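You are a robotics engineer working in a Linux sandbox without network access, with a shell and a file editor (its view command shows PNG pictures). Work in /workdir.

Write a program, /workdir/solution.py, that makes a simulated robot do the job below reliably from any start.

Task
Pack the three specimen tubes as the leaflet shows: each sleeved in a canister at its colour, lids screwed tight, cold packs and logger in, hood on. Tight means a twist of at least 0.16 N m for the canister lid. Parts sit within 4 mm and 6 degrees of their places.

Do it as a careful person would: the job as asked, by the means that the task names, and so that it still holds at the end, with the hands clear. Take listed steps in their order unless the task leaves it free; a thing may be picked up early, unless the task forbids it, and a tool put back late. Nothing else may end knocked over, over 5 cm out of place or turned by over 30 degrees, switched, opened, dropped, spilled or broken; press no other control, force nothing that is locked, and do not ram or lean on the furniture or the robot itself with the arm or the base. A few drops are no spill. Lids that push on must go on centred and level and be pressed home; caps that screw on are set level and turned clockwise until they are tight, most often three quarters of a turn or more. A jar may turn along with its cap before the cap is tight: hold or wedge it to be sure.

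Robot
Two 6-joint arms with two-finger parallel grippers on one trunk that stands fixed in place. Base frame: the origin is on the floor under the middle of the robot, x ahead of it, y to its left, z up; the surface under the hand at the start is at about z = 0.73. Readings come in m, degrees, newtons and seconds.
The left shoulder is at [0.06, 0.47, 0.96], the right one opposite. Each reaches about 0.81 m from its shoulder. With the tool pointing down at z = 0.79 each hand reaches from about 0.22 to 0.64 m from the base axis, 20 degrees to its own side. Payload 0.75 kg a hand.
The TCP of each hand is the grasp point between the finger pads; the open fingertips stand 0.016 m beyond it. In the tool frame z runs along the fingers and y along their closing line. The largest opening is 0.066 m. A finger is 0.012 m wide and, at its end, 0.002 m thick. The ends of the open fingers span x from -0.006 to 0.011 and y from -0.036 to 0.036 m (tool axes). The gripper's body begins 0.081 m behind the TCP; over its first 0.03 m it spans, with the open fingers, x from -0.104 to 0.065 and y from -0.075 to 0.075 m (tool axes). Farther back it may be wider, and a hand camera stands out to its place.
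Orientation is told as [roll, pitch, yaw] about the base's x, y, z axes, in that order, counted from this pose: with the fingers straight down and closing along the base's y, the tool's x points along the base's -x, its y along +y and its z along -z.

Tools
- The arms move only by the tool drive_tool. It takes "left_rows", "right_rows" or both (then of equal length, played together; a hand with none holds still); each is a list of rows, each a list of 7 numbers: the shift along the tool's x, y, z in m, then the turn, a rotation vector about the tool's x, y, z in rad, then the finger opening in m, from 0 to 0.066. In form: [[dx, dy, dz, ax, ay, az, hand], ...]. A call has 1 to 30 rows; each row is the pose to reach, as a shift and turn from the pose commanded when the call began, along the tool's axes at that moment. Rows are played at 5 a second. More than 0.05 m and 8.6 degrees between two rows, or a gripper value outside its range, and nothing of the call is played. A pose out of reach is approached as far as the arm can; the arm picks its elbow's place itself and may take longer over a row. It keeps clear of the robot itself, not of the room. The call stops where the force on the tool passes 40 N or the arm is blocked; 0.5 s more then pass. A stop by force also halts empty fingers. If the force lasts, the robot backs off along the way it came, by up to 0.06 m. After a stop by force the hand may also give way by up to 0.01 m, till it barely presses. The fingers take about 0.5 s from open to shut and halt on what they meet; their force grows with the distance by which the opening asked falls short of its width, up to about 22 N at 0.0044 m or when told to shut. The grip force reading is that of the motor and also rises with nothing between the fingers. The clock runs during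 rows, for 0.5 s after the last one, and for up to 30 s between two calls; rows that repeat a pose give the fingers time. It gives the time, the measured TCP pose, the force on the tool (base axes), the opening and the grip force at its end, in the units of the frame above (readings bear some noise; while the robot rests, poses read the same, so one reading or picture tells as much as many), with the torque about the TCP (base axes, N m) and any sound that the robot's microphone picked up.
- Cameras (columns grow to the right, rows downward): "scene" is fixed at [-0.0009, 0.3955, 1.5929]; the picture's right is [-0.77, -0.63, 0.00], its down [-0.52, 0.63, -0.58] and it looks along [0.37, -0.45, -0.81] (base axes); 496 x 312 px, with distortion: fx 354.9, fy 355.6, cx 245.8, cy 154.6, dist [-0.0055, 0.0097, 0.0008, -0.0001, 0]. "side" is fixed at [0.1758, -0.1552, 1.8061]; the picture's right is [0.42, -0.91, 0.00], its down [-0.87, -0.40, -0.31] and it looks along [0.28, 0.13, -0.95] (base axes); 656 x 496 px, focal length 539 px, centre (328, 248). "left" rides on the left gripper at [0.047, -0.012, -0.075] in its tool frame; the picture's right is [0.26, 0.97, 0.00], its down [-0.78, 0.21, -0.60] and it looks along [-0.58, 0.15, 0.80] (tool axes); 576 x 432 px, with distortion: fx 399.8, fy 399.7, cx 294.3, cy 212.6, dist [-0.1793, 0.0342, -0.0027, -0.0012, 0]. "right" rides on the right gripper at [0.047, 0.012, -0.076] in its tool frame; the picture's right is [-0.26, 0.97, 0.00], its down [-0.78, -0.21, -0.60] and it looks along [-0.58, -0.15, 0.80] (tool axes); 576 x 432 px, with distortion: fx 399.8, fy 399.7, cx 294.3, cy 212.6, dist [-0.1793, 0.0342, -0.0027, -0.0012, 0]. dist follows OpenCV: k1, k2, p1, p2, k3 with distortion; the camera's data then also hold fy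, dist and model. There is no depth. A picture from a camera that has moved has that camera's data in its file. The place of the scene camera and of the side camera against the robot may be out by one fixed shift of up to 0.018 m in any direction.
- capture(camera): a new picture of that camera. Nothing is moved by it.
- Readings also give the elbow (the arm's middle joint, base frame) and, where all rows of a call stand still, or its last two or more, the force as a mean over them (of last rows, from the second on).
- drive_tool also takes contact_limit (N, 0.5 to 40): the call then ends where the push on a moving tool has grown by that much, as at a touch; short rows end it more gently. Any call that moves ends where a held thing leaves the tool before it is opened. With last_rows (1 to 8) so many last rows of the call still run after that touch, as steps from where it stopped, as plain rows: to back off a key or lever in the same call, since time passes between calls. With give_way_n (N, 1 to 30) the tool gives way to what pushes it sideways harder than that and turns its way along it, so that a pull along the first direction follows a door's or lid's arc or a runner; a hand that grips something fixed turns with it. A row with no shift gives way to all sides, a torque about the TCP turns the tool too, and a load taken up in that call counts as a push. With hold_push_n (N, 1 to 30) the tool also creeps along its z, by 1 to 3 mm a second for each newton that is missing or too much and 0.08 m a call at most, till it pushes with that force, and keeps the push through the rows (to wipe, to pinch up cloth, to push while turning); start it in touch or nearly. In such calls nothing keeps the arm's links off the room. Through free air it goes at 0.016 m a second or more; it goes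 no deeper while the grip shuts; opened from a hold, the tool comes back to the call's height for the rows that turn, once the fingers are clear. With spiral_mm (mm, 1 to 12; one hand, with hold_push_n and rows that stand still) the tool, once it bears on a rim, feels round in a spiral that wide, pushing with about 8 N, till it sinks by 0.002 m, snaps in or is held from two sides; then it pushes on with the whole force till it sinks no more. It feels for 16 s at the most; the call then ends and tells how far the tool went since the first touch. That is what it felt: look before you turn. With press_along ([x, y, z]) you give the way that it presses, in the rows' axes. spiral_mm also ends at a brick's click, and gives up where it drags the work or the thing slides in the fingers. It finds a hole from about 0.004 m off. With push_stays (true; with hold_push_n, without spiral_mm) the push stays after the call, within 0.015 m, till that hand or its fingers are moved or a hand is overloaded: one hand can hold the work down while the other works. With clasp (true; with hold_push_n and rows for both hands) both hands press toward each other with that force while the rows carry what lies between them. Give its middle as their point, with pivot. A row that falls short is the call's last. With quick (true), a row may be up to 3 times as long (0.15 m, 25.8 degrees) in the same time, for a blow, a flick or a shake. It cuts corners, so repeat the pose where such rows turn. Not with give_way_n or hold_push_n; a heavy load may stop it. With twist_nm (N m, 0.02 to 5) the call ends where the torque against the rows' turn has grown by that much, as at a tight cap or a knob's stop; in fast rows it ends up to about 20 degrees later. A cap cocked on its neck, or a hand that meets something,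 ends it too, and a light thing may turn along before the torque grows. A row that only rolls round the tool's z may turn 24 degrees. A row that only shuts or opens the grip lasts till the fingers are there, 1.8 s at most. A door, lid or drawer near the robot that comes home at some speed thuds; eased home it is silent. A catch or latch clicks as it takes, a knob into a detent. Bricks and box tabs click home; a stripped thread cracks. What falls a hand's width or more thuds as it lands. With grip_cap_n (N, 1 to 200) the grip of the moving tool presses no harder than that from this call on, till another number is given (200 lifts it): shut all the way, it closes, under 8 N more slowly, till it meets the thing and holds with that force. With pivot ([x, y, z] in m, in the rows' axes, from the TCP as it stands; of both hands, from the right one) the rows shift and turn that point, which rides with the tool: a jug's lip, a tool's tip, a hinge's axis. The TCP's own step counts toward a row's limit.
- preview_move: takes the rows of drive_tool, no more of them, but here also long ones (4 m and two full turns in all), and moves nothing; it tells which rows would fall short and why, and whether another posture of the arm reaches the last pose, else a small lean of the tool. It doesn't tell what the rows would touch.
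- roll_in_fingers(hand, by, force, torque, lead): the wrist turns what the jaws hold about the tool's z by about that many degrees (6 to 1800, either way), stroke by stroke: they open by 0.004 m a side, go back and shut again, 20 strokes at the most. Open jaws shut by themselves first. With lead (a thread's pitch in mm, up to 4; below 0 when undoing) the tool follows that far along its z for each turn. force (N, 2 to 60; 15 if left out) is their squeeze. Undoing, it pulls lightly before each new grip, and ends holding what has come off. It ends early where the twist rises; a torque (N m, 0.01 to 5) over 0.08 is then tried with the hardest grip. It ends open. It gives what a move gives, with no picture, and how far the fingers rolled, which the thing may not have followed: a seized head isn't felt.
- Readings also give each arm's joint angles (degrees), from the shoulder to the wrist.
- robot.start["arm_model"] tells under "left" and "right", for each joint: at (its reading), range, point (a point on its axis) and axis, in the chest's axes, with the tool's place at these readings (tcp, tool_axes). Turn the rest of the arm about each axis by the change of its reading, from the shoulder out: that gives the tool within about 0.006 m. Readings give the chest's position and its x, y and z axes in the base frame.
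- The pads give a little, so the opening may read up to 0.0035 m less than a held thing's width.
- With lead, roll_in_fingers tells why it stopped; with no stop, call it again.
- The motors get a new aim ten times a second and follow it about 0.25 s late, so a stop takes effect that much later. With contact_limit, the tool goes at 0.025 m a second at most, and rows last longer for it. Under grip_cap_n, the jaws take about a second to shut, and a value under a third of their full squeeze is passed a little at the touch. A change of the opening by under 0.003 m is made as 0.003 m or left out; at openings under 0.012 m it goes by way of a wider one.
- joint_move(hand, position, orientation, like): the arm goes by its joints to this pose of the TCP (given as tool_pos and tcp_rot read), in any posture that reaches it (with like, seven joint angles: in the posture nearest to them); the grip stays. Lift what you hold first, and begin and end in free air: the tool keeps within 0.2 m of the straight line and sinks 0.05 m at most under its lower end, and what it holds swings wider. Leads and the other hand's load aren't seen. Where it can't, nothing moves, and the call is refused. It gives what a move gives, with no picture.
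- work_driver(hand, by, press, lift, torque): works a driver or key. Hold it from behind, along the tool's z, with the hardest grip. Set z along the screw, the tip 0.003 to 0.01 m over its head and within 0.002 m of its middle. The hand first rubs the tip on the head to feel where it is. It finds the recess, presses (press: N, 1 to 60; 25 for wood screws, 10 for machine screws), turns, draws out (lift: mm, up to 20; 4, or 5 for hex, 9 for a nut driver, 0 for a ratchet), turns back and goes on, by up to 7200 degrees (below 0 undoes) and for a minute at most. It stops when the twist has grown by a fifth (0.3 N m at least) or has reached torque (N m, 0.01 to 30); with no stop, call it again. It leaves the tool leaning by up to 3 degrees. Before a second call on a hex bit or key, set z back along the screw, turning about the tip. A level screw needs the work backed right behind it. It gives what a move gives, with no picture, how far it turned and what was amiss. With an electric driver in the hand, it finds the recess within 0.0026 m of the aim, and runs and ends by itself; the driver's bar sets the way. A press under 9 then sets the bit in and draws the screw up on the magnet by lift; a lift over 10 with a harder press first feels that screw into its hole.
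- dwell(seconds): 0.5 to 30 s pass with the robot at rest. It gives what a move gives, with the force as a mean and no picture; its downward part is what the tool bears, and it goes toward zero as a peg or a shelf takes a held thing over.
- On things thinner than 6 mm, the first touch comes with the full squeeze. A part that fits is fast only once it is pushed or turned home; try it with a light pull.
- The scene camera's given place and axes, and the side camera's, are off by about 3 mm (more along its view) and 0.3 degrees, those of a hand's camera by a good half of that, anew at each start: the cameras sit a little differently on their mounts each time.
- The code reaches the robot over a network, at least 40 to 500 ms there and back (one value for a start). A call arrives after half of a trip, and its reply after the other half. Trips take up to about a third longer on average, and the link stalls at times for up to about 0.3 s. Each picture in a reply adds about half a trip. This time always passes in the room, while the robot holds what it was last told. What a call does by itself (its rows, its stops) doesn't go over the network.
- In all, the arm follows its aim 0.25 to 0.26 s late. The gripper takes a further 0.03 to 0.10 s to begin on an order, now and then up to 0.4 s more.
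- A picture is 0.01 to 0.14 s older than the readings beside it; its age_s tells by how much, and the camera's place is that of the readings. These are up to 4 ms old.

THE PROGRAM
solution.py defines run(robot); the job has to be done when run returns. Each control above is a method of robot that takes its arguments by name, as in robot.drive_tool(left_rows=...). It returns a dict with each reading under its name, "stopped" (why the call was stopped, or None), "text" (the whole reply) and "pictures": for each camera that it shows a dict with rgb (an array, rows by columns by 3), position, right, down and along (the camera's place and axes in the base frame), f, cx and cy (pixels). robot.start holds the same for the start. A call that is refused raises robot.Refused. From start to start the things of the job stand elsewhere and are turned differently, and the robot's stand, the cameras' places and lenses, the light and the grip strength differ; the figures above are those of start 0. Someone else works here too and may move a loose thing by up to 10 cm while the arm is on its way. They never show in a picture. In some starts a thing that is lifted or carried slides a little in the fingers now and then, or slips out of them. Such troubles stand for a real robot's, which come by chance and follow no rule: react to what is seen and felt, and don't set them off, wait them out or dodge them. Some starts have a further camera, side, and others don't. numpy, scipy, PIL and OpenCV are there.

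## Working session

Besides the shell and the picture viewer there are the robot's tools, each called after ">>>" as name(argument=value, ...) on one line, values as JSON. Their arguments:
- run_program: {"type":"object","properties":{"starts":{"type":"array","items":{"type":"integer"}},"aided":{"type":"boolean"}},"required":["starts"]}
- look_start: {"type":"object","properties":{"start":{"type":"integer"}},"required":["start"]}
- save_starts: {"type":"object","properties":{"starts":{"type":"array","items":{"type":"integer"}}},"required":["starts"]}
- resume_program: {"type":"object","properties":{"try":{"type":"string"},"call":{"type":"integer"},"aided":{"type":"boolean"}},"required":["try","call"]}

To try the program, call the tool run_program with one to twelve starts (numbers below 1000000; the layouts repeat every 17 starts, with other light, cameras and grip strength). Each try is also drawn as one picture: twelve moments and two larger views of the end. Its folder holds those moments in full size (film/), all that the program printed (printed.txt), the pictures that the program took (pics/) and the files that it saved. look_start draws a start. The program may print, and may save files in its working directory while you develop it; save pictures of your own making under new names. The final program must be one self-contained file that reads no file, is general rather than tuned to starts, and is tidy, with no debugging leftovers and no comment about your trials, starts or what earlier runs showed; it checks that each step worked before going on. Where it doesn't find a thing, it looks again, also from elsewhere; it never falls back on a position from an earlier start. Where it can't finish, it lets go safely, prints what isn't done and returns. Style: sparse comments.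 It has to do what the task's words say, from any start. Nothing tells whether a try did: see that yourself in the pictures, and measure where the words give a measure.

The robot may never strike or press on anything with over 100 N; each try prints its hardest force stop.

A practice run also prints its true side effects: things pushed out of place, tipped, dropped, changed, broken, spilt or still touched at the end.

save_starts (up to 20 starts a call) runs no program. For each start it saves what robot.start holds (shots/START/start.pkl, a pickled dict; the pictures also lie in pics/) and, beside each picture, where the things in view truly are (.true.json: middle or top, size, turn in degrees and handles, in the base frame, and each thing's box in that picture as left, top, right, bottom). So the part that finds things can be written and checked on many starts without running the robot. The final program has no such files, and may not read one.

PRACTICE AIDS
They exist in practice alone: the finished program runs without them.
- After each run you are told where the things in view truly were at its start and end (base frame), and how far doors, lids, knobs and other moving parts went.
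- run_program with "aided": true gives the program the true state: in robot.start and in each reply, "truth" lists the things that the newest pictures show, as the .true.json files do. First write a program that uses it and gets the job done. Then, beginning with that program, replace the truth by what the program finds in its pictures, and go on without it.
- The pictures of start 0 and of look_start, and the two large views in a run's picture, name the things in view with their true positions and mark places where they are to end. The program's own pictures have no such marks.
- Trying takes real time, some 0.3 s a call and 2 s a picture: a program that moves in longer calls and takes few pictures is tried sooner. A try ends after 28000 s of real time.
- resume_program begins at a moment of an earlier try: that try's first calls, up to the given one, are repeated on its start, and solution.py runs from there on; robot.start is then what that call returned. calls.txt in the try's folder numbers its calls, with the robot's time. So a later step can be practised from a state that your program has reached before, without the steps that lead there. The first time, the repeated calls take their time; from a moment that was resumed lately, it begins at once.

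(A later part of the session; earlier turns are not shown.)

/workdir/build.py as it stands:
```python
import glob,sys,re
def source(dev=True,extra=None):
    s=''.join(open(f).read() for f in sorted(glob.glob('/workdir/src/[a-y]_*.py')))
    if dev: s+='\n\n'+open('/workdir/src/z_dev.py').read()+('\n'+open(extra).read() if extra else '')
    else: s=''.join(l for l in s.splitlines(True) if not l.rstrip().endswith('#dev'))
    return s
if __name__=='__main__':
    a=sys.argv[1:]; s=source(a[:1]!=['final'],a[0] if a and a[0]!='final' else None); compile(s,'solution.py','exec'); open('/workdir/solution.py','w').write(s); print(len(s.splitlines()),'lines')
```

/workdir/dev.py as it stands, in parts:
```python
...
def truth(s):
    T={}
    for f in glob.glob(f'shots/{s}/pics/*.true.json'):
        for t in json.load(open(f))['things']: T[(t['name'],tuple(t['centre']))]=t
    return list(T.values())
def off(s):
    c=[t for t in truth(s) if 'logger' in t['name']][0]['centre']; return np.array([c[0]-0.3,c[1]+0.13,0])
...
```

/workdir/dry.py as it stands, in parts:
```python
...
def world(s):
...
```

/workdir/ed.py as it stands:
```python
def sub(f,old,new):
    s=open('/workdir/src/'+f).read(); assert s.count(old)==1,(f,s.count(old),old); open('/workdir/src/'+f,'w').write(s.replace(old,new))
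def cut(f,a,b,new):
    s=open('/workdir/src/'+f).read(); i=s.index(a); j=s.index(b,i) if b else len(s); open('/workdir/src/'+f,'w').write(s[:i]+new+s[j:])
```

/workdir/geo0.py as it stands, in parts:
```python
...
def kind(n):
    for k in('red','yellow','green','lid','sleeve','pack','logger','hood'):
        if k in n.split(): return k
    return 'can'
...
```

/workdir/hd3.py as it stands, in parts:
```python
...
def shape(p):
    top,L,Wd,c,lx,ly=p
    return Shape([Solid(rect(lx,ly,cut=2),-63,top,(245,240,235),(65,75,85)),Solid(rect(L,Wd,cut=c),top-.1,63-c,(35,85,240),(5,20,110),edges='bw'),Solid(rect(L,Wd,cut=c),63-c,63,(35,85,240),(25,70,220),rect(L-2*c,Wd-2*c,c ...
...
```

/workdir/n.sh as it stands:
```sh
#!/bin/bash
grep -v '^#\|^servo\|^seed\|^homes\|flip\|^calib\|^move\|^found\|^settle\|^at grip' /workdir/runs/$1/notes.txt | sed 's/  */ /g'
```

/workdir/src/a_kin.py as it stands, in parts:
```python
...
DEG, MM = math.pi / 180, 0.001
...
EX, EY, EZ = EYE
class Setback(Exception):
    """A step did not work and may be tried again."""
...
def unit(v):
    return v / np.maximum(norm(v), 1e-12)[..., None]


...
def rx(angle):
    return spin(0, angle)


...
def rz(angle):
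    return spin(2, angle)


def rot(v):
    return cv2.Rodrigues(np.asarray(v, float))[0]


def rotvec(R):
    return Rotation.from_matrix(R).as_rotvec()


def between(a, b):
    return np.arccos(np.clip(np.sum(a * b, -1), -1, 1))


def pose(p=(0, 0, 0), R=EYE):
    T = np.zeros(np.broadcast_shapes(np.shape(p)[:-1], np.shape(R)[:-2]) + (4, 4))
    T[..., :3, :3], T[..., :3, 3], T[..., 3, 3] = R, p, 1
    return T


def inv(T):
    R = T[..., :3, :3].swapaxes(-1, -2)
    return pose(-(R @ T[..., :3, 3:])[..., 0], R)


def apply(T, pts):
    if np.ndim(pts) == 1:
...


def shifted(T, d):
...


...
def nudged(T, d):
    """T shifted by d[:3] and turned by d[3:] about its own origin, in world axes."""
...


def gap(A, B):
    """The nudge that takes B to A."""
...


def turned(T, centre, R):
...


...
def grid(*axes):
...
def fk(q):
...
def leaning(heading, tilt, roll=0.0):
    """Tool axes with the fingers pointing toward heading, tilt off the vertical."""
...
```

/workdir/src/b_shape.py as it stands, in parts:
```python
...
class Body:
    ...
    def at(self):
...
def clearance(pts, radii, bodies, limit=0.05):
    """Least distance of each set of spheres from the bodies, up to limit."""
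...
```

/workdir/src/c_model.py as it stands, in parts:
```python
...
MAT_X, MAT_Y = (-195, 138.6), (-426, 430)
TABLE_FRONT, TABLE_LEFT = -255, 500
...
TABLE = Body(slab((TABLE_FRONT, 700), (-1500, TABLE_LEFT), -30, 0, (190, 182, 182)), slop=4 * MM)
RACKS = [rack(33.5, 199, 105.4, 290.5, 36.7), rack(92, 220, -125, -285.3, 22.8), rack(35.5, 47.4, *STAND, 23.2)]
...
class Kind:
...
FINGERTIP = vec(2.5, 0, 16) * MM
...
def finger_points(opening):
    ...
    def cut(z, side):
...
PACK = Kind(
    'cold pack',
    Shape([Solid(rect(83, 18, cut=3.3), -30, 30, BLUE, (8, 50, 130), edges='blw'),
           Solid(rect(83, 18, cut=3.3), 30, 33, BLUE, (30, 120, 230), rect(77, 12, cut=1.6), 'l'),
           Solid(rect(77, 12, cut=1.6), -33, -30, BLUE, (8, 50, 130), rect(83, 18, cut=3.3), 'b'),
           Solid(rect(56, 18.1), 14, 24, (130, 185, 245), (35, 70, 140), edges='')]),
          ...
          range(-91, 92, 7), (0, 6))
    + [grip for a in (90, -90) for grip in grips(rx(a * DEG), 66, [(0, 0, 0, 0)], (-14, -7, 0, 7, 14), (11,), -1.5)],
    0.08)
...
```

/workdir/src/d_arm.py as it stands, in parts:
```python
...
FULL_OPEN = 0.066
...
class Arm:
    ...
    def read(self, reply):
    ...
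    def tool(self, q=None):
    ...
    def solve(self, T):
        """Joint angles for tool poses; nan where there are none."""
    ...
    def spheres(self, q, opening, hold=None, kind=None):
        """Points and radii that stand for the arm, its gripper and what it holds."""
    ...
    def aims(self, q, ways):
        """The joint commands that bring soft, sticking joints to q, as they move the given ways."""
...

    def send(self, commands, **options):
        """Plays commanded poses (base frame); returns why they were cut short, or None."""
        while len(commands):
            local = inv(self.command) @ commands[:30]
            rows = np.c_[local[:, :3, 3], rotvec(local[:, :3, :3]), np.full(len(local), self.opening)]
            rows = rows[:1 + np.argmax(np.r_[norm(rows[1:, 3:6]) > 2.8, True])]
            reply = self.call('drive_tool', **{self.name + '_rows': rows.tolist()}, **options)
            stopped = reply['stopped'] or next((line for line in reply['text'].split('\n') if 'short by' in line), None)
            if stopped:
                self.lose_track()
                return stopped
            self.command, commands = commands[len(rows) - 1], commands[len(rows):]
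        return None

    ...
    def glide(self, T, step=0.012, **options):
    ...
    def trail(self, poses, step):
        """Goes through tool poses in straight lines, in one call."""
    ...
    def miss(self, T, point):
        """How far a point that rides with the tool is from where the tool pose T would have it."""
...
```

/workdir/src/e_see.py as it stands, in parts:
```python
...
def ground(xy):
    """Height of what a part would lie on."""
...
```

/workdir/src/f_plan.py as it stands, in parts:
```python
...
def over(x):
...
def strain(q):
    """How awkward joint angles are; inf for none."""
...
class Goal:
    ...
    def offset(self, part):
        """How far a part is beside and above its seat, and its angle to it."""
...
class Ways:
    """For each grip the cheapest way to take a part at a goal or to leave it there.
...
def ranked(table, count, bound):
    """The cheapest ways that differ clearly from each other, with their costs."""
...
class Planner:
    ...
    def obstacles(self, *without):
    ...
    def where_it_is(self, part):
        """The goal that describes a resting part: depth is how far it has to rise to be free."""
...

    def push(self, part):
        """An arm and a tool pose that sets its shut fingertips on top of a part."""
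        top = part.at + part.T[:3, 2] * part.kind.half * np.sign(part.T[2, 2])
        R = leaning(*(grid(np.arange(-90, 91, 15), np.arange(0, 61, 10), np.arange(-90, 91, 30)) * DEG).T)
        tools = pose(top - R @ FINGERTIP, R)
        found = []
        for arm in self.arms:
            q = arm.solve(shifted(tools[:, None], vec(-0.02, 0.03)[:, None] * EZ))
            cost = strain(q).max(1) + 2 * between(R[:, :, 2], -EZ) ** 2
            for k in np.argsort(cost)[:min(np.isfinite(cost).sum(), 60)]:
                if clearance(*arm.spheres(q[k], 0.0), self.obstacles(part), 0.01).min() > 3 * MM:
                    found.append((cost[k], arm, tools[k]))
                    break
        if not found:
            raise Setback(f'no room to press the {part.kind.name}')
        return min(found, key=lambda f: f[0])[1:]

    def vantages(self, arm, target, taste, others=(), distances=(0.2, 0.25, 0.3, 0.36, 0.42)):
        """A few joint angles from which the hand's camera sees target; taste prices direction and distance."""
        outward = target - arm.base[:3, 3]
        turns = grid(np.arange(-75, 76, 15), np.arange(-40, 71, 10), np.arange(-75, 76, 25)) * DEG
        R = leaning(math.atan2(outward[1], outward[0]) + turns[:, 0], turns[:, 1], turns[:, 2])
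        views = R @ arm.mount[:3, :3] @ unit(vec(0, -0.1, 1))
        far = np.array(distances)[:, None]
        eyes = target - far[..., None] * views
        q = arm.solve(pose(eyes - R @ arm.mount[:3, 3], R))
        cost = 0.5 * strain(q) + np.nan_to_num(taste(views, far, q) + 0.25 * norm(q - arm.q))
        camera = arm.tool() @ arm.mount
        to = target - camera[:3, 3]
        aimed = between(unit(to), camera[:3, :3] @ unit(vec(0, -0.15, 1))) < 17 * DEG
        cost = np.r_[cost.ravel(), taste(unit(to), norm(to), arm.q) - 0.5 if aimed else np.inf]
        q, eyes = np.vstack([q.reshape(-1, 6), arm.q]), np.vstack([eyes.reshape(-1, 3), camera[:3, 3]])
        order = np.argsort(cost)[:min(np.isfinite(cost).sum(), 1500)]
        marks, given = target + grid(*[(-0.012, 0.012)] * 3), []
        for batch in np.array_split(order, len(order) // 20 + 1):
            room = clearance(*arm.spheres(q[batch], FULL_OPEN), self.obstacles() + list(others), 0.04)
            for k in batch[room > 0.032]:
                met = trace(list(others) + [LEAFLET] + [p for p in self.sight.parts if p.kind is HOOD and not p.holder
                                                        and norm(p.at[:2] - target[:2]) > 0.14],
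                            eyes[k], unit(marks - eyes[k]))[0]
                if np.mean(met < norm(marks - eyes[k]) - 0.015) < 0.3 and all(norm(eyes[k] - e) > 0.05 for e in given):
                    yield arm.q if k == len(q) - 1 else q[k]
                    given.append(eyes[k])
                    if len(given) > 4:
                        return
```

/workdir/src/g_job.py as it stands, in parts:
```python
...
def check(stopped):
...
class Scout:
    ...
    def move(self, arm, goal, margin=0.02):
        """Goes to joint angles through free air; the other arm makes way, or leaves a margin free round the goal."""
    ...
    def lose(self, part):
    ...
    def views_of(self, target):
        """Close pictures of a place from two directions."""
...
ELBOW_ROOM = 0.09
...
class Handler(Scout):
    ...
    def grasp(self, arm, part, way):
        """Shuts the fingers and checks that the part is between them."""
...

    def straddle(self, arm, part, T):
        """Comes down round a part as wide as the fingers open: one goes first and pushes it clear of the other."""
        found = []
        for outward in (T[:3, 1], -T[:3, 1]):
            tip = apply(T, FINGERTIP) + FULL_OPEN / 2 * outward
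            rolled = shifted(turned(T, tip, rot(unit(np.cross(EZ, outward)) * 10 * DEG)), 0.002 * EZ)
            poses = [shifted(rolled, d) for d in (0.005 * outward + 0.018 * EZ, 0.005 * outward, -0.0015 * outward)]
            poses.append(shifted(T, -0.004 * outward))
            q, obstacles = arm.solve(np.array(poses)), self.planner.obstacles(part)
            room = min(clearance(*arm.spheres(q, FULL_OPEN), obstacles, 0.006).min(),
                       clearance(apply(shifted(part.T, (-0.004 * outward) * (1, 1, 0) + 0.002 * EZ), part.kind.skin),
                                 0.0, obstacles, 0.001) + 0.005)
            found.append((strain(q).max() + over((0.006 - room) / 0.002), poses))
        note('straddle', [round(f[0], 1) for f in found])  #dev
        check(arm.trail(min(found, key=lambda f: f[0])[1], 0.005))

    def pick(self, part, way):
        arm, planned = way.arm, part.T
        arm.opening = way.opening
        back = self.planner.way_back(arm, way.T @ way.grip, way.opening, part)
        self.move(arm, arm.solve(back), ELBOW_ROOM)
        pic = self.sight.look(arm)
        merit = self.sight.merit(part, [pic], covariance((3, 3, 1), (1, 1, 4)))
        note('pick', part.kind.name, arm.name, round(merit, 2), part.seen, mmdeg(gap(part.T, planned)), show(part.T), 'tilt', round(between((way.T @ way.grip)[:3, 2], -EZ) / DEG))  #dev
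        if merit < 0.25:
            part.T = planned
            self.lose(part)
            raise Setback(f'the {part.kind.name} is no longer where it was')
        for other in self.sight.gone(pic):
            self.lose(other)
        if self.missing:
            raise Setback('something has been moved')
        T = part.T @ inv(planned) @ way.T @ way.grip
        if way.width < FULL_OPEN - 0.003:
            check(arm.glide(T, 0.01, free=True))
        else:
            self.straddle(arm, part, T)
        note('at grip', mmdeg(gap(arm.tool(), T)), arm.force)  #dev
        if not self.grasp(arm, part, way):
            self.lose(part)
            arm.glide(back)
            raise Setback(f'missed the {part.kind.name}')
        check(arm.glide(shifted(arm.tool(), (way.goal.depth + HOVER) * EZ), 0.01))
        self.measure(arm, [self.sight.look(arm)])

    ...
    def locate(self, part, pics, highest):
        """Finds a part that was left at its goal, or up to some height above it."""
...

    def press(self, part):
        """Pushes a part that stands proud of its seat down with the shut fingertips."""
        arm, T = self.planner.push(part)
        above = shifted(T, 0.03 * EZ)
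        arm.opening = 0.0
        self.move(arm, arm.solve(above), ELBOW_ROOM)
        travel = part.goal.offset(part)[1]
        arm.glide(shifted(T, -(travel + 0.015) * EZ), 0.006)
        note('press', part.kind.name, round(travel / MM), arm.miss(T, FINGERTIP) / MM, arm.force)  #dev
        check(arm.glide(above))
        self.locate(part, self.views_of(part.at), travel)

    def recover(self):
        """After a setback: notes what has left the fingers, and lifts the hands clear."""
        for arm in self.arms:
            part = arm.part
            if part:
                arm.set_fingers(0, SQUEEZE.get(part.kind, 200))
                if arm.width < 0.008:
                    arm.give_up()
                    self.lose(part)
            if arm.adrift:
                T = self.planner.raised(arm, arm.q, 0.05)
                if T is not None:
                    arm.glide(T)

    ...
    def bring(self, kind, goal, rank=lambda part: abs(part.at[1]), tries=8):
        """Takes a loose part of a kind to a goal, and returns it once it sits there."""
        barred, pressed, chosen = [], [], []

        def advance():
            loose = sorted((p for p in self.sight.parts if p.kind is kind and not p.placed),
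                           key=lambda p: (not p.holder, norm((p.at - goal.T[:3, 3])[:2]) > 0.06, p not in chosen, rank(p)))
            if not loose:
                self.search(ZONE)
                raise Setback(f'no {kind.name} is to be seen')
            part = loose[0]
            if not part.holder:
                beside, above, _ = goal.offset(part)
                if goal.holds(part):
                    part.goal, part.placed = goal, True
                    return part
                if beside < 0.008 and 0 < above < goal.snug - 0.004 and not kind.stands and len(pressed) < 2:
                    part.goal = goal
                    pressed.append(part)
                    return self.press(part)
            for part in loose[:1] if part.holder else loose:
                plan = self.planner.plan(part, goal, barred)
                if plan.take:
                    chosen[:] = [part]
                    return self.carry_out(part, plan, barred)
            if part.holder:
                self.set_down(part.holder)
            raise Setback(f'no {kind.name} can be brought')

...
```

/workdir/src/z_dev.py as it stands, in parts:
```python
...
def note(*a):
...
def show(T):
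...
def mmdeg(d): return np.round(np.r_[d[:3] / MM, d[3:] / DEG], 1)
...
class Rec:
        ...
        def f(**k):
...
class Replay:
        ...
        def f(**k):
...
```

```bash
cd /workdir; for s in 1 2 14 15; do echo == $s; ./n.sh 011_start$s | awk '/STEP cold/,0' | cut -c1-150; done
```

```text
== 1
STEP cold packs in
plan cold pack 12.7 meet
pick cold pack right 0.72 191 [ 0.6 0.5 1.7 -0.1 0.3 0.3] (-234.5 -416.3 10.8 | yaw -92.2 tilt 89.6) tilt 14
straddle [np.float64(6.1), np.float64(104.6)]
grasp cold pack 65.4
SETBACK stopped in row 4 (right hand): the held thing left the tool; the commanded pose is now the measured one
lose cold pack (-239.0 -416.7 29.1 | yaw -92.2 tilt 89.7)
below cold pack [np.float64(0.5)]
plan cold pack 1.7 goal
pick cold pack right 0.76 85 [ 0.2 0.1 0.6 -0.1 -0. 0.1] (-152.6 -227.1 45.6 | yaw -90.1 tilt 0.1) tilt 35
grasp cold pack 17.1
measure cold pack 1 0.63 55 [ 1.2 0.4 0. -0.4 0. 0.1] (-152.7 -227.6 73.2 | yaw -90.2 tilt 0.6)
plan cold pack 1.0 held goal
put cold pack right 2 (57.0 63.0 57.0 | yaw 90.0 tilt 0.0) rise 0 tilt 35
measure cold pack 2 0.63 162 [ 0.2 1. -3.5 3.7 0.2 -0.1] (59.8 62.5 106.2 | yaw 89.8 tilt 3.5)
measure cold pack 2 0.66 164 [-0.2 -0.2 -0.4 -0.2 0.4 -0. ] (58.2 59.6 101.9 | yaw 89.7 tilt 0.9)
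 down to 22 miss [-0.25 -1.7 -3.02] [-8.2 -3.4 -1.7] None
 down to 0 miss [0.09 0.03 0.69] [4.1 2.5 1.1] None
left cold pack 0.7 199 [ 0.6 -1.1 -0.6 0.1 0.9 -0.3]
STEP hood on
plan hood 0.4 goal
pick hood right 0.66 171 [-0.1 0.3 -0.5 0.5 1.4 1. ] (39.7 -294.7 70.3 | yaw 90.9 tilt 1.1) tilt 12
grasp hood 19.2
measure hood 1 0.43 98 [-0. -0.7 2.3 -0.4 -0.1 -0.7] (39.4 -296.5 93.4 | yaw 90.3 tilt 0.7)
plan hood 0.1 held goal
put hood right 2 (0.0 0.0 107.0 | yaw 90.0 tilt 0.0) rise 0 tilt 12
measure hood 2 0.54 254 [ 2. 1.5 -0.3 -0.2 -1.8 -0.4] (1.6 0.7 212.6 | yaw 89.8 tilt 2.0)
measure hood 2 0.52 261 [ 0.4 -0. 0.5 -0.2 -0.5 -0.1] (0.1 0.9 215.0 | yaw 89.8 tilt 0.7)
 down to 2 miss [-2.34 -0.6 -1.72] [ 0.4 -0.9 -2.1] None
 down to 0 miss [-1.66 -0.54 -2.96] [-5. -3.1 -2.8] None
left hood 0.65 389 [ 0.7 -0.7 -0.5 0.1 -0.5 0.1]
== 2
STEP cold packs in
plan cold pack 11.3 meet
pick cold pack right 0.64 188 [ 0. -0.3 1. -0.5 -0.1 0.2] (-158.0 -479.0 10.1 | yaw -2.6 tilt 89.6) tilt 0
straddle [np.float64(0.0), np.float64(0.0)]
grasp cold pack 65.2
measure cold pack 1 0.62 225 [ 1.4 -0.8 0.2 -0.7 -1.6 -0.5] (-157.6 -477.3 29.2 | yaw -3.0 tilt 88.9)
plan cold pack 10.7 held meet
measure cold pack 2 0.48 318 [ 1. -0.6 0.1 0.3 1.6 0.3] (-112.9 60.2 223.0 | yaw -24.9 tilt 89.2)
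grasp cold pack 17.2
 gave 50 [-4.1 -5.2 -2.5]
measure cold pack 2 0.51 296 [-0.9 0.6 -0.2 0.2 -1.9 0.1] (-114.4 60.5 222.5 | yaw -24.7 tilt 90.1)
plan cold pack 4.0 held meet
measure cold pack 2 0.74 103 [-0.5 0. -0.5 0.6 0.9 -0.9] (-131.1 31.8 208.1 | yaw -119.5 tilt 2.4)
grasp cold pack 17.2
 gave 36 [ 4. -1.8 -0.1]
measure cold pack 2 0.56 102 [ 0.6 -0. 2.2 -1.8 0.9 0.1] (-130.9 32.3 210.3 | yaw -119.3 tilt 0.4)
plan cold pack 0.9 held goal
put cold pack right 2 (57.0 63.0 57.0 | yaw -90.0 tilt 0.0) rise 0 tilt 37
measure cold pack 2 0.7 170 [-0.3 -0.4 -1.8 2.3 -0.1 -0.2] (56.1 61.8 105.5 | yaw -90.1 tilt 2.2)
 down to 22 miss [0.09 0.26 0.22] [ 3.9 1.9 -1.7] None
 down to 0 miss [-0.45 0.42 -0.07] [-4.2 -1.9 -0.7] None
left cold pack 0.74 143 [ 0.7 0.2 -0.2 0.3 0.4 0.1]
STEP hood on
plan hood 0.5 goal
pick hood right 0.64 170 [ 1. -0.6 0.5 0.4 1.1 1. ] (40.8 -295.3 71.4 | yaw 90.9 tilt 0.8) tilt 15
grasp hood 19.4
measure hood 1 0.44 97 [-0.1 -0.5 2.8 -0.7 -0.1 -0.2] (38.8 -295.7 96.3 | yaw 90.8 tilt 0.4)
plan hood 0.1 held goal
put hood right 2 (0.0 0.0 107.0 | yaw 90.0 tilt 0.0) rise 0 tilt 15
measure hood 2 0.49 251 [ 2.1 2.3 0.4 -0.2 -1. -0.5] (2.0 2.4 212.1 | yaw 89.5 tilt 1.1)
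measure hood 2 0.43 223 [-0.1 -0.3 0.1 -0.1 -0.1 0.6] (0.0 0.3 209.9 | yaw 90.6 tilt 0.2)
 down to 2 miss [-0.84 -0.46 -1.51] [-1.6 -1.3 -3.7] None
 down to 0 miss [-0.8 -0.19 -1.52] [-1.6 -1. -2.9] None
left hood 0.69 395 [-1. -1. -0. -0. -0.5 0.5]
== 14
STEP cold packs in
plan cold pack 5.7 meet
pick cold pack right 0.62 190 [-0.1 0.8 1.9 0.6 0.2 0.2] (-185.2 -474.1 11.1 | yaw -45.1 tilt 90.4) tilt 7
straddle [np.float64(0.0), np.float64(4.3)]
grasp cold pack 65.5
SETBACK stopped in row 3 (right hand): the held thing left the tool; the commanded pose is now the measured one
lose cold pack (-186.3 -476.7 26.1 | yaw -45.3 tilt 90.5)
below cold pack [np.float64(0.5), np.float64(0.49)]
plan cold pack 6.4 meet
pick cold pack right 0.67 199 [-1.3 -0.8 -0.7 1.7 -1.2 0.4] (-189.7 -483.2 9.0 | yaw -44.7 tilt 85.3) tilt 9
straddle [np.float64(3.6), np.float64(2.1)]
grasp cold pack 0.0
lose cold pack (-189.7 -483.2 9.0 | yaw -44.7 tilt 85.3)
SETBACK missed the cold pack
below cold pack []
search ['cold pack'] [-0.28 -0.56 -0.07 -0.36]
plan cold pack 6.7 meet
pick cold pack right 0.65 192 [-0.3 1. 0. -0.3 -0.2 0.1] (-152.0 -540.3 9.0 | yaw -45.3 tilt 89.9) tilt 7
straddle [np.float64(0.0), np.float64(0.0)]
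grasp cold pack 65.3
measure cold pack 1 0.59 218 [ 3.1 -1.4 0.5 0.8 0.2 -0.2] (-150.7 -543.9 29.8 | yaw -45.4 tilt 90.2)
plan cold pack 5.5 held meet
measure cold pack 2 0.63 296 [ 0.3 -0. -0. -0.3 0.9 0.8] (-185.1 89.5 226.3 | yaw 173.8 tilt 54.5)
grasp cold pack 17.3
 gave 50 [ 0.5 -0.7 -1.4]
measure cold pack 2 0.72 239 [ 0.5 -0.1 -0.3 -0.5 -0.1 0.9] (-184.6 89.1 225.9 | yaw 174.9 tilt 54.8)
plan cold pack 1.4 held goal
put cold pack left 2 (57.0 63.0 61.0 | yaw -90.0 tilt 0.0) rise 4 tilt 36
measure cold pack 2 0.72 205 [ 0.9 -0.8 1.2 0.3 0.1 -0.7] (58.8 63.8 104.9 | yaw -90.6 tilt 0.6)
 down to 22 miss [-0.25 -1.22 3.05] [ 5.8 -2.8 -2.4] None
 down to 4 miss [ 0.44 -0.84 2.43] [-2.4 1. -1.9] None
left cold pack 0.66 148 [ 0.1 1. -0.2 -0.2 -0.1 -0.3]
STEP hood on
plan hood 1.8 goal
pick hood right 0.78 158 [-0.4 0.9 -0. 0.4 0.2 0.1] (39.9 -294.4 70.9 | yaw 89.9 tilt 0.3) tilt 42
grasp hood 19.3
measure hood 1 0.27 167 [-0.5 -1.9 4.6 -2. -0.4 -0.7] (39.7 -295.3 95.9 | yaw 89.2 tilt 1.6)
plan hood 0.7 held goal
put hood right 2 (0.0 0.0 107.0 | yaw 90.0 tilt 0.0) rise 0 tilt 42
measure hood 2 0.52 370 [-0.4 0.4 -2.5 0.8 -1.7 1. ] (0.3 1.0 209.6 | yaw 90.8 tilt 2.0)
measure hood 2 0.54 353 [-0.3 -0.6 -0.4 -0.1 0.2 -0. ] (0.1 -1.7 210.9 | yaw 90.0 tilt 0.4)
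 down to 2 miss [-0.59 -1.02 -2.11] [-4.3 -2.4 -3. ] None
 down to 0 miss [-1.38 -2.01 -3.93] [ 1.5 0.9 -1.1] None
left hood 0.71 432 [ 0.6 1.3 0.3 0.2 -0.4 0.4]
== 15
STEP cold packs in
plan cold pack 11.8 meet
pick cold pack right 0.61 148 [-0.1 0. 0. -0.2 -0.2 -0.3] (-178.8 -475.2 12.4 | yaw -35.1 tilt 96.8) tilt 7
straddle [np.float64(0.0), np.float64(0.1)]
grasp cold pack 0.0
lose cold pack (-178.8 -475.2 12.4 | yaw -35.1 tilt 96.8)
SETBACK missed the cold pack
below cold pack []
search ['cold pack'] [-0.28 -0.56 -0.06 -0.36]
plan cold pack 11.9 meet
pick cold pack right 0.72 190 [-0.4 0.5 -0.1 -0.3 0. 0. ] (-174.2 -498.0 8.9 | yaw -19.2 tilt 89.7) tilt 14
straddle [np.float64(0.0), np.float64(0.0)]
grasp cold pack 65.3
measure cold pack 1 0.59 269 [-0.5 0.4 0.2 -0.4 0.2 0.1] (-175.2 -502.4 29.2 | yaw -19.0 tilt 89.3)
plan cold pack 11.4 held meet
measure cold pack 2 0.57 332 [-0.4 -0.3 0.5 -0.3 -0.3 0.1] (-238.7 86.4 226.2 | yaw -165.7 tilt 71.8)
grasp cold pack 17.2
 gave 44 [4.1 6.4 2.3]
measure cold pack 2 0.53 247 [ 0.5 -0.1 1.1 -0.9 -0.2 0.3] (-238.0 85.2 228.8 | yaw -165.4 tilt 72.8)
plan cold pack 7.7 held goal
put cold pack left 2 (52.7 63.0 78.4 | yaw -90.0 tilt 9.0) rise 22 tilt 50
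measure cold pack 2 0.73 183 [-0.9 -0.1 -0.3 0.1 0.9 -0.5] (47.4 62.6 106.3 | yaw -90.6 tilt 8.1)
 down to 22 miss [-0.87 -0.71 0.91] [-0.5 0.7 -2.2] None
 down to 22 miss [-0.24 -0.31 -1.11] [-0.1 -0.4 -0.9] None
left cold pack 0.72 142 [ 0. -0.2 -0.2 -0.2 -0. 0.9]
STEP hood on
plan hood 3.2 goal
pick hood right 0.79 151 [-0. -0. -0.1 0.3 0.1 -0.1] (40.2 -294.9 70.7 | yaw 89.9 tilt 0.4) tilt 57
grasp hood 19.2
measure hood 1 0.51 145 [-0.1 2.1 0.4 0.6 -0. 0.1] (38.8 -293.6 92.9 | yaw 90.1 tilt 1.0)
plan hood 1.4 held goal
put hood right 2 (0.0 0.0 107.0 | yaw 90.0 tilt 0.0) rise 0 tilt 56
measure hood 2 0.56 344 [-0.6 -0.7 -0.3 -0.1 -0.7 1.4] (-1.1 -0.9 217.6 | yaw 91.5 tilt 1.1)
 down to 2 miss [-0.36 -2.37 -1.3 ] [ 2.5 2.1 -2.9] None
 down to 0 miss [-0.56 -2.66 -1.28] [ 8.2 3.5 -0.7] None
left hood 0.73 371 [-0.3 0.7 -0.1 0.5 -0.6 -0.1]
```

```bash
cd /workdir && export OMP_NUM_THREADS=1 && for s in 1 2 5 8 14 15; do echo == $s; grep -A9 "^straddle" runs/011_start$s/notes.txt | grep "^#\|at grip\|grasp" | tr '\n' ' ' | sed 's/  */ /g; s/drive_tool//g' | cut -c1-600; echo; done; cat tr.py; python tr.py runs/011_start14 pack | cut -c1-200 | head -20;  python tr.py runs/011_start15 pack | cut -c1-200 | head -8; python tr.py runs/011_start1 pack | cut -c1-200 | head -8
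```

```text
== 1
#45  #46  at grip [-4.2 -0.2 5.7 0.1 -0.2 -0.4] [-6.7 1.3 29.4] #47  grasp cold pack 65.4 #48  stopped in row 4 (right hand): the held thing left the tool; the commanded pose is now the measured one #49  

== 2
#43  #44  at grip [ 0.9 2.8 2.7 -0.2 -0.5 -0. ] [-2. -0.1 1.5] #45  grasp cold pack 65.2 #46  #47 capture right 

== 5
#75  #76  at grip [-2.7 0. 1.3 0.2 -0.1 -0.1] [0.2 0.5 1.7] #77  grasp cold pack 65.1 #78  #79 capture right #108  #109  at grip [-0.7 3.5 1.8 0. -0.1 0. ] [ 0.4 -0.3 0.9] #110  grasp cold pack 65.1 #111  #112 capture right 

== 8
#58  #59  at grip [-3.4 -0.2 2. 0.3 -0. -0.1] [-1. -1.6 -0.2] #60  grasp cold pack 65.3 #61  #62 capture right 

== 14
#43  #44  at grip [-2.4 -2.4 5. -0.1 -0.4 -0.2] [-4.6 0.7 16.6] #45  grasp cold pack 65.5 #46  stopped in row 3 (right hand): the held thing left the tool; the commanded pose is now the measured one #47  #57  #58  at grip [-2.4 -1.9 0.6 -0.1 -0.1 0.1] [ 0.2 0.9 -1.2] #59  grasp cold pack 0.0 #60  #61  #75  #76  at grip [-1.1 -2.7 1.8 -0.2 -0.4 0.1] [ 0.9 -1. 1.9] #77  grasp cold pack 65.3 #78  #79 capture right 

== 15
#50  #51  at grip [-1.1 -3.7 0.6 -0. -0.3 0.2] [ 1.7 -0.5 1.2] #52  grasp cold pack 0.0 #53  #54  #67  #68  at grip [-1.5 -3.4 1.5 0. -0. 0.3] [-1.9 0.8 -0.1] #69  grasp cold pack 65.3 #70  #71 capture right 

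# tr.py folder word [from to]: changes of the true poses over a run
import pickle,sys,numpy as np,dev
st,log=pickle.load(open(sys.argv[1]+'/log.pkl','rb')); o=dev.off(int(sys.argv[1].split('start')[1])%17)+[.455,-.07,.73]; last=None
a,b=map(int,sys.argv[3:5]) if len(sys.argv)>3 else (0,9999)
seen=[]
for i,l in enumerate(log):
    if isinstance(l[2],str) or not a<=i+1<=b: continue
    cur=[(tuple(np.round((t['centre']-o)*1000).astype(int).tolist()),t['yaw'],t['tilt']) for t in l[2].get('truth',[]) if sys.argv[2] in t['name']]
    new=[c for c in cur if not any(np.abs(np.subtract(c[0],s[0])).max()<2 and abs(c[2]-s[2])<3 for s in seen)]
    if new: print(i+1,l[0][:7],new); seen+=new
1 joint_m [((-185, -474, 12), 135.0, 93), ((-194, -279, 41), -88.0, 0), ((-97, -343, 45), -90.0, 0), ((-97, -227, 45), -90.0, 0)]
44 drive_t [((-187, -476, 14), 134.0, 100)]
46 drive_t [((-189, -482, 9), 135.0, 90)]
57 drive_t [((-151, -541, 9), 135.0, 90)]
76 drive_t [((-151, -543, 9), 135.0, 90)]
78 drive_t [((-151, -543, 29), 135.0, 90)]
80 drive_t [((-36, -353, 168), -148.0, 93)]
81 drive_t [((-185, 91, 227), -7.0, 54)]
92 drive_t [((59, 64, 105), 90.0, 1)]
97 drive_t [((57, 64, 94), 90.0, 0)]
98 drive_t [((57, 63, 97), 90.0, 0)]
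99 drive_t [((58, 63, 100), 90.0, 0)]
100 drive_t [((57, 64, 76), 90.0, 0)]
101 drive_t [((56, 63, 59), 90.0, 0)]
102 drive_t [((56, 64, 57), 90.0, 0)]
1 joint_m [((-179, -475, 12), 145.0, 97), ((-153, -227, 45), -90.0, 0), ((-97, -343, 45), -90.0, 0), ((-97, -227, 45), -90.0, 0)]
50 drive_t [((-180, -480, 9), 146.0, 90)]
51 drive_t [((-178, -480, 9), 146.0, 90)]
52 drive_t [((-157, -474, 9), 160.0, 90)]
53 drive_t [((-172, -498, 9), 161.0, 90)]
67 drive_t [((-174, -500, 9), 161.0, 90)]
69 drive_t [((-175, -502, 9), 161.0, 90)]
70 drive_t [((-175, -502, 29), 161.0, 90)]
1 joint_m [((-235, -417, 9), -92.0, 90), ((-153, -227, 45), -90.0, 0), ((-97, -343, 45), -90.0, 0), ((-97, -227, 45), -90.0, 0)]
45 drive_t [((-237, -416, 9), -93.0, 90)]
46 drive_t [((-239, -416, 12), -93.0, 101)]
48 drive_t [((-244, -416, 9), -93.0, 90)]
60 drive_t [((-153, -228, 72), -90.0, 0)]
62 drive_t [((-29, -55, 129), 170.0, 26)]
63 drive_t [((59, 62, 105), 90.0, 4)]
67 drive_t [((59, 60, 104), 90.0, 0)]
```

```bash
cd /workdir && export OMP_NUM_THREADS=1 && python - <<'E'
import dev,numpy as np
for s in range(17):
    o=dev.off(s)+[.455,-.07,.73]
    for t in dev.truth(s):
        if 'pack' in t['name'] and t['tilt']>30: print(s,np.round((t['centre']-o)*1000),t['centre'][:2],t['yaw'],t['tilt'])
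E
ls shots | wc -l; ls shots | tr '\n' ' '; grep -n "straddle" -B8 -A8 runs/011_start1/notes.txt | cut -c1-140 | head -30
```

```text
1 [-235. -417.    9.] [0.27, -0.537] -92.0 90
2 [-157. -479.    9.] [0.348, -0.599] -3.0 90
3 [ -96. -478.    9.] [0.409, -0.598] -157.0 90
5 [-233. -321.    9.] [0.272, -0.341] -90.0 90
5 [-111. -477.    9.] [0.394, -0.497] 14.0 90
6 [-162. -468.    9.] [0.343, -0.588] 177.0 90
8 [-235. -215.    9.] [0.27, -0.185] 94.0 90
9 [-241. -362.    9.] [0.264, -0.432] 76.0 90
12 [-128. -477.    9.] [0.377, -0.447] 28.0 90
14 [-185. -474.   12.] [0.32, -0.494] 135.0 93
15 [-179. -475.   12.] [0.376, -0.495] 145.0 97
17
0 1 10 11 12 13 14 15 16 2 3 4 5 6 7 8 9 168-found cold pack (-235.0 -416.8 9.1 | yaw -92.5 tilt 89.9) 0.53
169-STEP cold packs in
170-plan cold pack 12.7  meet
171-move right 25 [-35.23   4.26  51.58  20.87  43.21  46.05]
172-#43 drive_tool 
173-servo right [-0.21  0.17  0.13  0.07  0.01 -0.35] [-1.  1.  1.  1. -1.  1.] [-1.4  0.2 -1.   0.2  0.1  0.1]
174-#44 capture right
175-pick cold pack right 0.72 191 [ 0.6  0.5  1.7 -0.1  0.3  0.3] (-234.5 -416.3 10.8 | yaw -92.2 tilt 89.6) tilt 14
176:straddle [np.float64(6.1), np.float64(104.6)]
177-#45 drive_tool 
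178-#46 drive_tool 
179-at grip [-4.2 -0.2  5.7  0.1 -0.2 -0.4] [-6.7  1.3 29.4]
180-#47 drive_tool 
181-grasp cold pack 65.4
182-#48 drive_tool stopped in row 4 (right hand): the held thing left the tool; the commanded pose is now the measured one
183-SETBACK stopped in row 4 (right hand): the held thing left the tool; the commanded pose is now the measured one
184-#49 drive_tool 
```

```bash
cd /workdir && export OMP_NUM_THREADS=1 && ls runs/011_start1/pics | tail -22 | tr '\n' ' '; python - <<'E'
import build,dev,sys,pickle; exec(build.source())
r=Replay('runs/011_start1'); print({k+1:v[-14:] for k,v in r.files.items() if 40<k<60})
ims=[cv2.imread(r.files[k]) for k in r.files if 42<k<56][:4]
cv2.imwrite('v/a.png',np.vstack([np.hstack(ims[:2]),np.hstack((ims[2:]+ims)[:2])]))
E
```

```text
088_left.json 088_left.png 096_right.json 096_right.png 097_left.json 097_left.png 101_right.json 101_right.png 106_right.json 106_right.png 112_right.json 112_right.png 113_left.json 113_left.png 115_right.json 115_right.png 116_left.json 116_left.png 125_right.json 125_right.png 126_left.json 126_left.png {44: '/057_right.png', 53: '/069_right.png', 55: '/071_right.png', 57: '/074_right.png'}
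```

View /workdir/v/a.png

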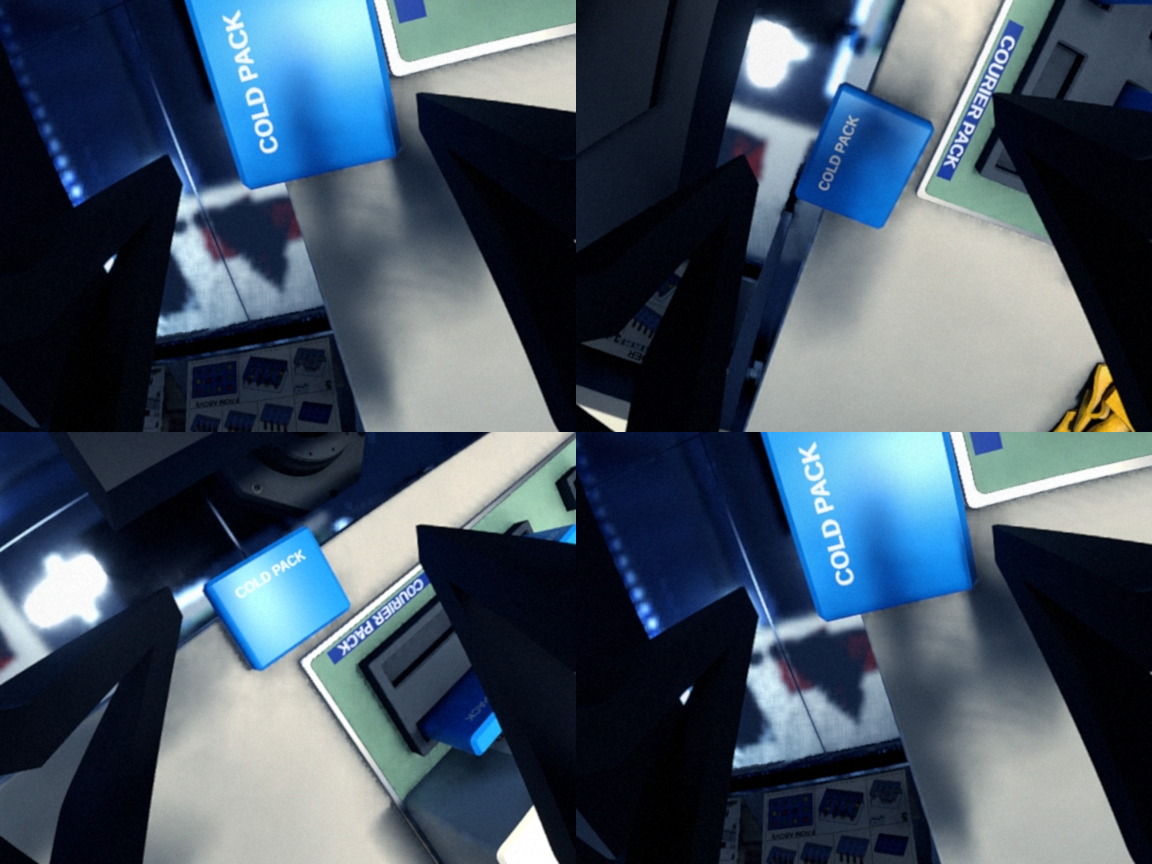

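```bash
cd /workdir && export OMP_NUM_THREADS=1 && python - <<'E'
from ed import *
sub('c_model.py','(-14, -7, 0, 7, 14), (11,), -1.5)]','(-14, -7, 0, 7, 14), (14,), -3.0)]')
sub('d_arm.py','''    def send(self, commands, **options):
        """Plays commanded poses (base frame); returns why they were cut short, or None."""
        while len(commands):
            local = inv(self.command) @ commands[:30]
            rows = np.c_[local[:, :3, 3], rotvec(local[:, :3, :3]), np.full(len(local), self.opening)]
''','''    def rows(self, commands):
        local = inv(self.command) @ commands
        return np.c_[local[:, :3, 3], rotvec(local[:, :3, :3]), np.full(len(local), self.opening)]

    def reaches(self, poses):
        """Whether the robot would let the tool go through these poses."""
        q = self.solve(np.array(poses))
        if np.isnan(q).any():
            return False
        rows = self.rows(self.shoulder @ fk(self.aims(q, 0)))
        return 'short by' not in self.robot.preview_move(**{self.name + '_rows': rows.tolist()})['text']

    def send(self, commands, **options):
        """Plays commanded poses (base frame); returns why they were cut short, or None."""
        while len(commands):
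            rows = self.rows(commands[:30])
''')
cut('f_plan.py','    def push(self, part):','    def vantages','''    def poke(self, part, points, sides=(0,)):
        """An arm, its opening and tool poses that lead a fingertip through points; only the last touches the part.

        sides are the fingers that may do it: 0 for both of them shut, 1 or -1 for one of the open ones.
        """
        R = leaning(*(grid(np.arange(-180, 180, 30), np.arange(0, 61, 10), np.arange(-180, 180, 15)) * DEG).T)
        found = []
        for arm, side in itertools.product(self.arms, sides):
            tools = pose(np.array(points) - (R @ (FINGERTIP + side * FULL_OPEN / 2 * EY))[:, None], R[:, None])
            q = arm.solve(tools)
            cost = strain(q).max(1) + 2 * between(R[:, :, 2], -EZ) ** 2
            best = np.argsort(cost)[:min(np.isfinite(cost).sum(), 400)]
            pts, radii = arm.spheres(q[best], abs(side) * FULL_OPEN)
            room = np.minimum(clearance(pts, radii, self.obstacles(part), 0.008).min(1),
                              clearance(pts[:, :-1], radii, [part], 0.008).min(1))
            found += [(cost[k] + over((0.008 - r) / 0.003), arm, abs(side) * FULL_OPEN, tools[k])
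                      for k, r in zip(best, room) if r > 0.002]
        if not found:
            raise Setback(f'no room to push the {part.kind.name}')
        return min(found, key=lambda f: f[0])[1:]

    def slide_for(self, part):
        """The shift that a flat cold pack needs to lie level and back from the table's edge, or None."""
        if part.kind is not PACK or abs(part.T[2, 1]) < 0.9 or part.at[2] > 0.0155:
            return None
        along, across = unit(part.T[:3, [0, 2]].T * (1, 1, 0))
        snug = MAT_X[0] * MM - PACK.half
        if abs(across[0]) > 0.7 and part.at[0] < snug - 0.003:
            return across / across[0] * (snug + 0.002 - part.at[0])
        if abs(part.T[2, 2]) < 2 * DEG:
            return None
        flat = pose(np.r_[part.at[:2], 0.01], np.c_[along, np.cross(across, along), across])
        for length, way in itertools.product(np.arange(0.008, 0.05, 0.004), (across, -across, along, -along)):
            there = shifted(flat, length * way)
            if there[0, 3] > snug and clearance(apply(there, PACK.skin), 0.0, self.obstacles(part, TABLE)) > 0.006:
                return length * way
        return None

''')
cut('g_job.py','    def straddle(self, arm, part, T):','    def pick(self','''    def straddle(self, arm, part, T):
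        """Comes down round a part as wide as the fingers open: one goes first and pushes it clear of the other.

        The one that is nearer to the table's edge leads if it can.
        """
        found = []
        for outward in (T[:3, 1], -T[:3, 1]):
            tip = apply(T, FINGERTIP) + FULL_OPEN / 2 * outward
            rolled = shifted(turned(T, tip, rot(unit(np.cross(EZ, outward)) * 8.5 * DEG)), 0.001 * EZ)
            poses = [shifted(rolled, d) for d in (0.004 * outward + 0.016 * EZ, 0.004 * outward, -0.0015 * outward)]
            poses += [shifted(T, d) for d in (-0.004 * outward, -0.004 * (outward + EZ))]
            if arm.reaches(poses):
                room = clearance(*arm.spheres(arm.solve(np.array(poses[:3])), FULL_OPEN),
                                 [p for p in self.sight.parts if p is not part] + RACKS, 0.006).min()
                found.append((over((0.006 - room) / 0.002) + np.clip(tip[0] / MM - TABLE_FRONT, 0, 100) / 20, poses))
        note('straddle', [round(float(f[0]), 1) for f in found])  #dev
        if not found:
            raise Setback(f'no room for the {arm.name} hand at the {part.kind.name}')
        check(arm.trail(min(found, key=lambda f: f[0])[1], 0.005))
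        return arm.miss(T, FINGERTIP)[2] > -0.002

''')
cut('g_job.py','''        if way.width < FULL_OPEN - 0.003:''','''            self.lose(part)
            arm.glide(back)''','''        if way.width < FULL_OPEN - 0.003:
            check(arm.glide(T, 0.01, free=True))
            around = True
        else:
            around = self.straddle(arm, part, T)
        note('at grip', mmdeg(gap(arm.tool(), T)), arm.force)  #dev
        if not (around and self.grasp(arm, part, way)):
''')
cut('g_job.py','    def press(self, part):','    def recover','''    def press(self, part):
        """Pushes a part that stands proud of its seat down with the shut fingertips."""
        top, travel = apply(part.T, part.kind.half * np.sign(part.T[2, 2]) * EZ), part.goal.offset(part)[1]
        arm, arm.opening, (above, down) = self.planner.poke(part, [top + 0.03 * EZ, top - travel * EZ])
        self.move(arm, arm.solve(above), ELBOW_ROOM)
        arm.glide(shifted(down, -0.005 * EZ), 0.006)
        note('press', part.kind.name, round(travel / MM), arm.miss(down, FINGERTIP) / MM, arm.force)  #dev
        check(arm.glide(above))
        self.locate(part, self.views_of(part.at), travel)

    def shove(self, part, shift):
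        """Slides a lying part with a fingertip."""
        way = unit(shift)
        face = part.at - np.abs(way @ part.T[:3, :3]) @ part.shape.hi * way + 0.002 * EZ
        face[2] = max(face[2], ground(face - 0.006 * way) + 0.005)
        points = [face - 0.009 * way + 0.03 * EZ, face - 0.009 * way, face + shift]
        arm, arm.opening, (above, start, _) = self.planner.poke(part, points, (0, 1, -1))
        fingers = apply(shifted(start, np.arange(20)[:, None] * MM * way), finger_points(arm.opening))
        end = shifted(start, shift + np.argmax(clearance(fingers, 0.0, [part]) < 0.5 * MM) * MM * way)
        note('shove', shift / MM, arm.name, arm.opening, show(start), mmdeg(gap(end, start)))  #dev
        self.move(arm, arm.solve(above), ELBOW_ROOM)
        self.lose(part)
        check(arm.trail([start, end, shifted(end, -0.006 * way), shifted(end, 0.035 * EZ - 0.006 * way)], 0.006))

''')
sub('g_job.py','''            for part in loose[:1] if part.holder else loose:
''','''                shift = self.planner.slide_for(part)
                if shift is not None and len(shoved) <= len(barred) + 1:
                    shoved.append(part)
                    return self.shove(part, shift)
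            for part in loose[:1] if part.holder else loose:
''')
sub('g_job.py','barred, pressed, chosen = [], [], []','barred, pressed, shoved, chosen = [], [], [], []')
E
cat > q.py <<'E'
import sys; sys.argv=sys.argv[:1]
exec(open('dry.py').read())
for s in (1,5,8,9,14,15,2,3,6,12):
    S,A=world(s); P=Planner(S,A); P.unseen=[]
    for part in [p for p in S.parts if p.kind is PACK and abs(p.T[2,2])<.5]:
        if s in(14,15):
            a=unit(part.T[:3,0]); part.T=nudged(part.T,np.r_[0,0,0,a*(3 if s==14 else 7)*DEG*np.sign(np.cross(a,EY)[2])])
        shift=P.slide_for(part); print(s,show(part.T),None if shift is None else shift/MM)
        if shift is not None:
            way=unit(shift); t=time.time()
            face = part.at - np.abs(way @ part.T[:3, :3]) @ part.shape.hi * way + 0.002 * EZ
            face[2] = max(face[2], ground(face - 0.006 * way) + 0.005)
            points = [face - 0.009 * way + 0.03 * EZ, face - 0.009 * way, face + shift]
            try:
                arm,op,T=P.poke(part,points,(0,1,-1)); fingers = apply(shifted(T[1], np.arange(20)[:, None] * MM * way), finger_points(op))
                print('   ',face/MM,arm.name,op,show(T[1]),'z',T[1][:3,2],'contact',np.argmax(clearance(fingers, 0.0, [part]) < 0.5 * MM),'%.1fs'%(time.time()-t))
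            except Setback as e: print(e)
            part.T=shifted(part.T,shift)
            if s in(1,5,8,9): part.T=pose((-.228,part.at[1],.009),rz(90*DEG)@rx(90*DEG))
            else: part.T=pose(np.r_[part.at[:2],.009],rz(math.atan2(part.T[1,0],part.T[0,0]))@rx(90*DEG))
        w=Ways(A[1],PACK,P.where_it_is(part),P.obstacles(part)); print('    takes',[(round(c,1),round(between((x.T@x.grip)[:3,2],-EZ)/DEG)) for c,x in ranked(w,5,20)])
E
python q.py
```

```text
1 (-235.0 -417.0 9.0 | yaw -92.0 tilt 90.0) [ 9.   -0.31 -0.  ]
no room to push the cold pack
    takes [(np.float64(1.4), 0), (np.float64(1.8), 0)]
5 (-233.0 -321.0 9.0 | yaw -90.0 tilt 90.0) [ 7.  0. -0.]
no room to push the cold pack
    takes [(np.float64(1.2), 0), (np.float64(1.9), 0)]
5 (-111.0 -477.0 9.0 | yaw 14.0 tilt 90.0) None
    takes [(np.float64(0.8), 7), (np.float64(2.7), 7)]
8 (-235.0 -215.0 9.0 | yaw 94.0 tilt 90.0) [9.   0.63 0.  ]
no room to push the cold pack
    takes [(np.float64(1.0), 0), (np.float64(2.5), 0)]
9 (-241.0 -362.0 9.0 | yaw 76.0 tilt 90.0) [15.   -3.74  0.  ]
no room to push the cold pack
    takes [(np.float64(1.5), 0), (np.float64(1.7), 0)]
14 (-185.0 -474.0 12.0 | yaw 135.0 tilt 87.0) [-8.49 -8.49 -0.  ]
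    [-161.36 -450.36   14.  ] right 0.066 (-169.8 -469.1 36.4 | yaw 133.2 tilt 160.0) z [-0.34 -0.   -0.94] contact 9 1.4s
    takes [(np.float64(0.5), 7), (np.float64(1.2), 7), (np.float64(2.0), 7), (np.float64(2.4), 7)]
15 (-179.0 -475.0 12.0 | yaw 145.0 tilt 83.0) [-4.59 -6.55 -0.  ]
    [-159.58 -447.27   14.  ] right 0.066 (-167.1 -466.9 35.5 | yaw 150.0 tilt 170.0) z [-0.09 -0.15 -0.98] contact 9 1.4s
    takes [(np.float64(0.5), 0), (np.float64(0.5), 14), (np.float64(1.5), 14), (np.float64(2.0), 7), (np.float64(3.4), 7)]
2 (-157.0 -479.0 9.0 | yaw -3.0 tilt 90.0) None
    takes [(np.float64(0.5), 0), (np.float64(0.5), 14), (np.float64(2.1), 14), (np.float64(2.5), 7), (np.float64(8.2), 7)]
3 (-96.0 -478.0 9.0 | yaw -157.0 tilt 90.0) None
    takes [(np.float64(0.7), 14), (np.float64(1.1), 14)]
6 (-162.0 -468.0 9.0 | yaw 177.0 tilt 90.0) None
    takes [(np.float64(0.5), 0), (np.float64(0.5), 14), (np.float64(2.7), 7), (np.float64(3.1), 14), (np.float64(9.7), 7)]
12 (-128.0 -477.0 9.0 | yaw 28.0 tilt 90.0) None
    takes [(np.float64(1.0), 7), (np.float64(2.3), 7), (np.float64(6.1), 7)]
```

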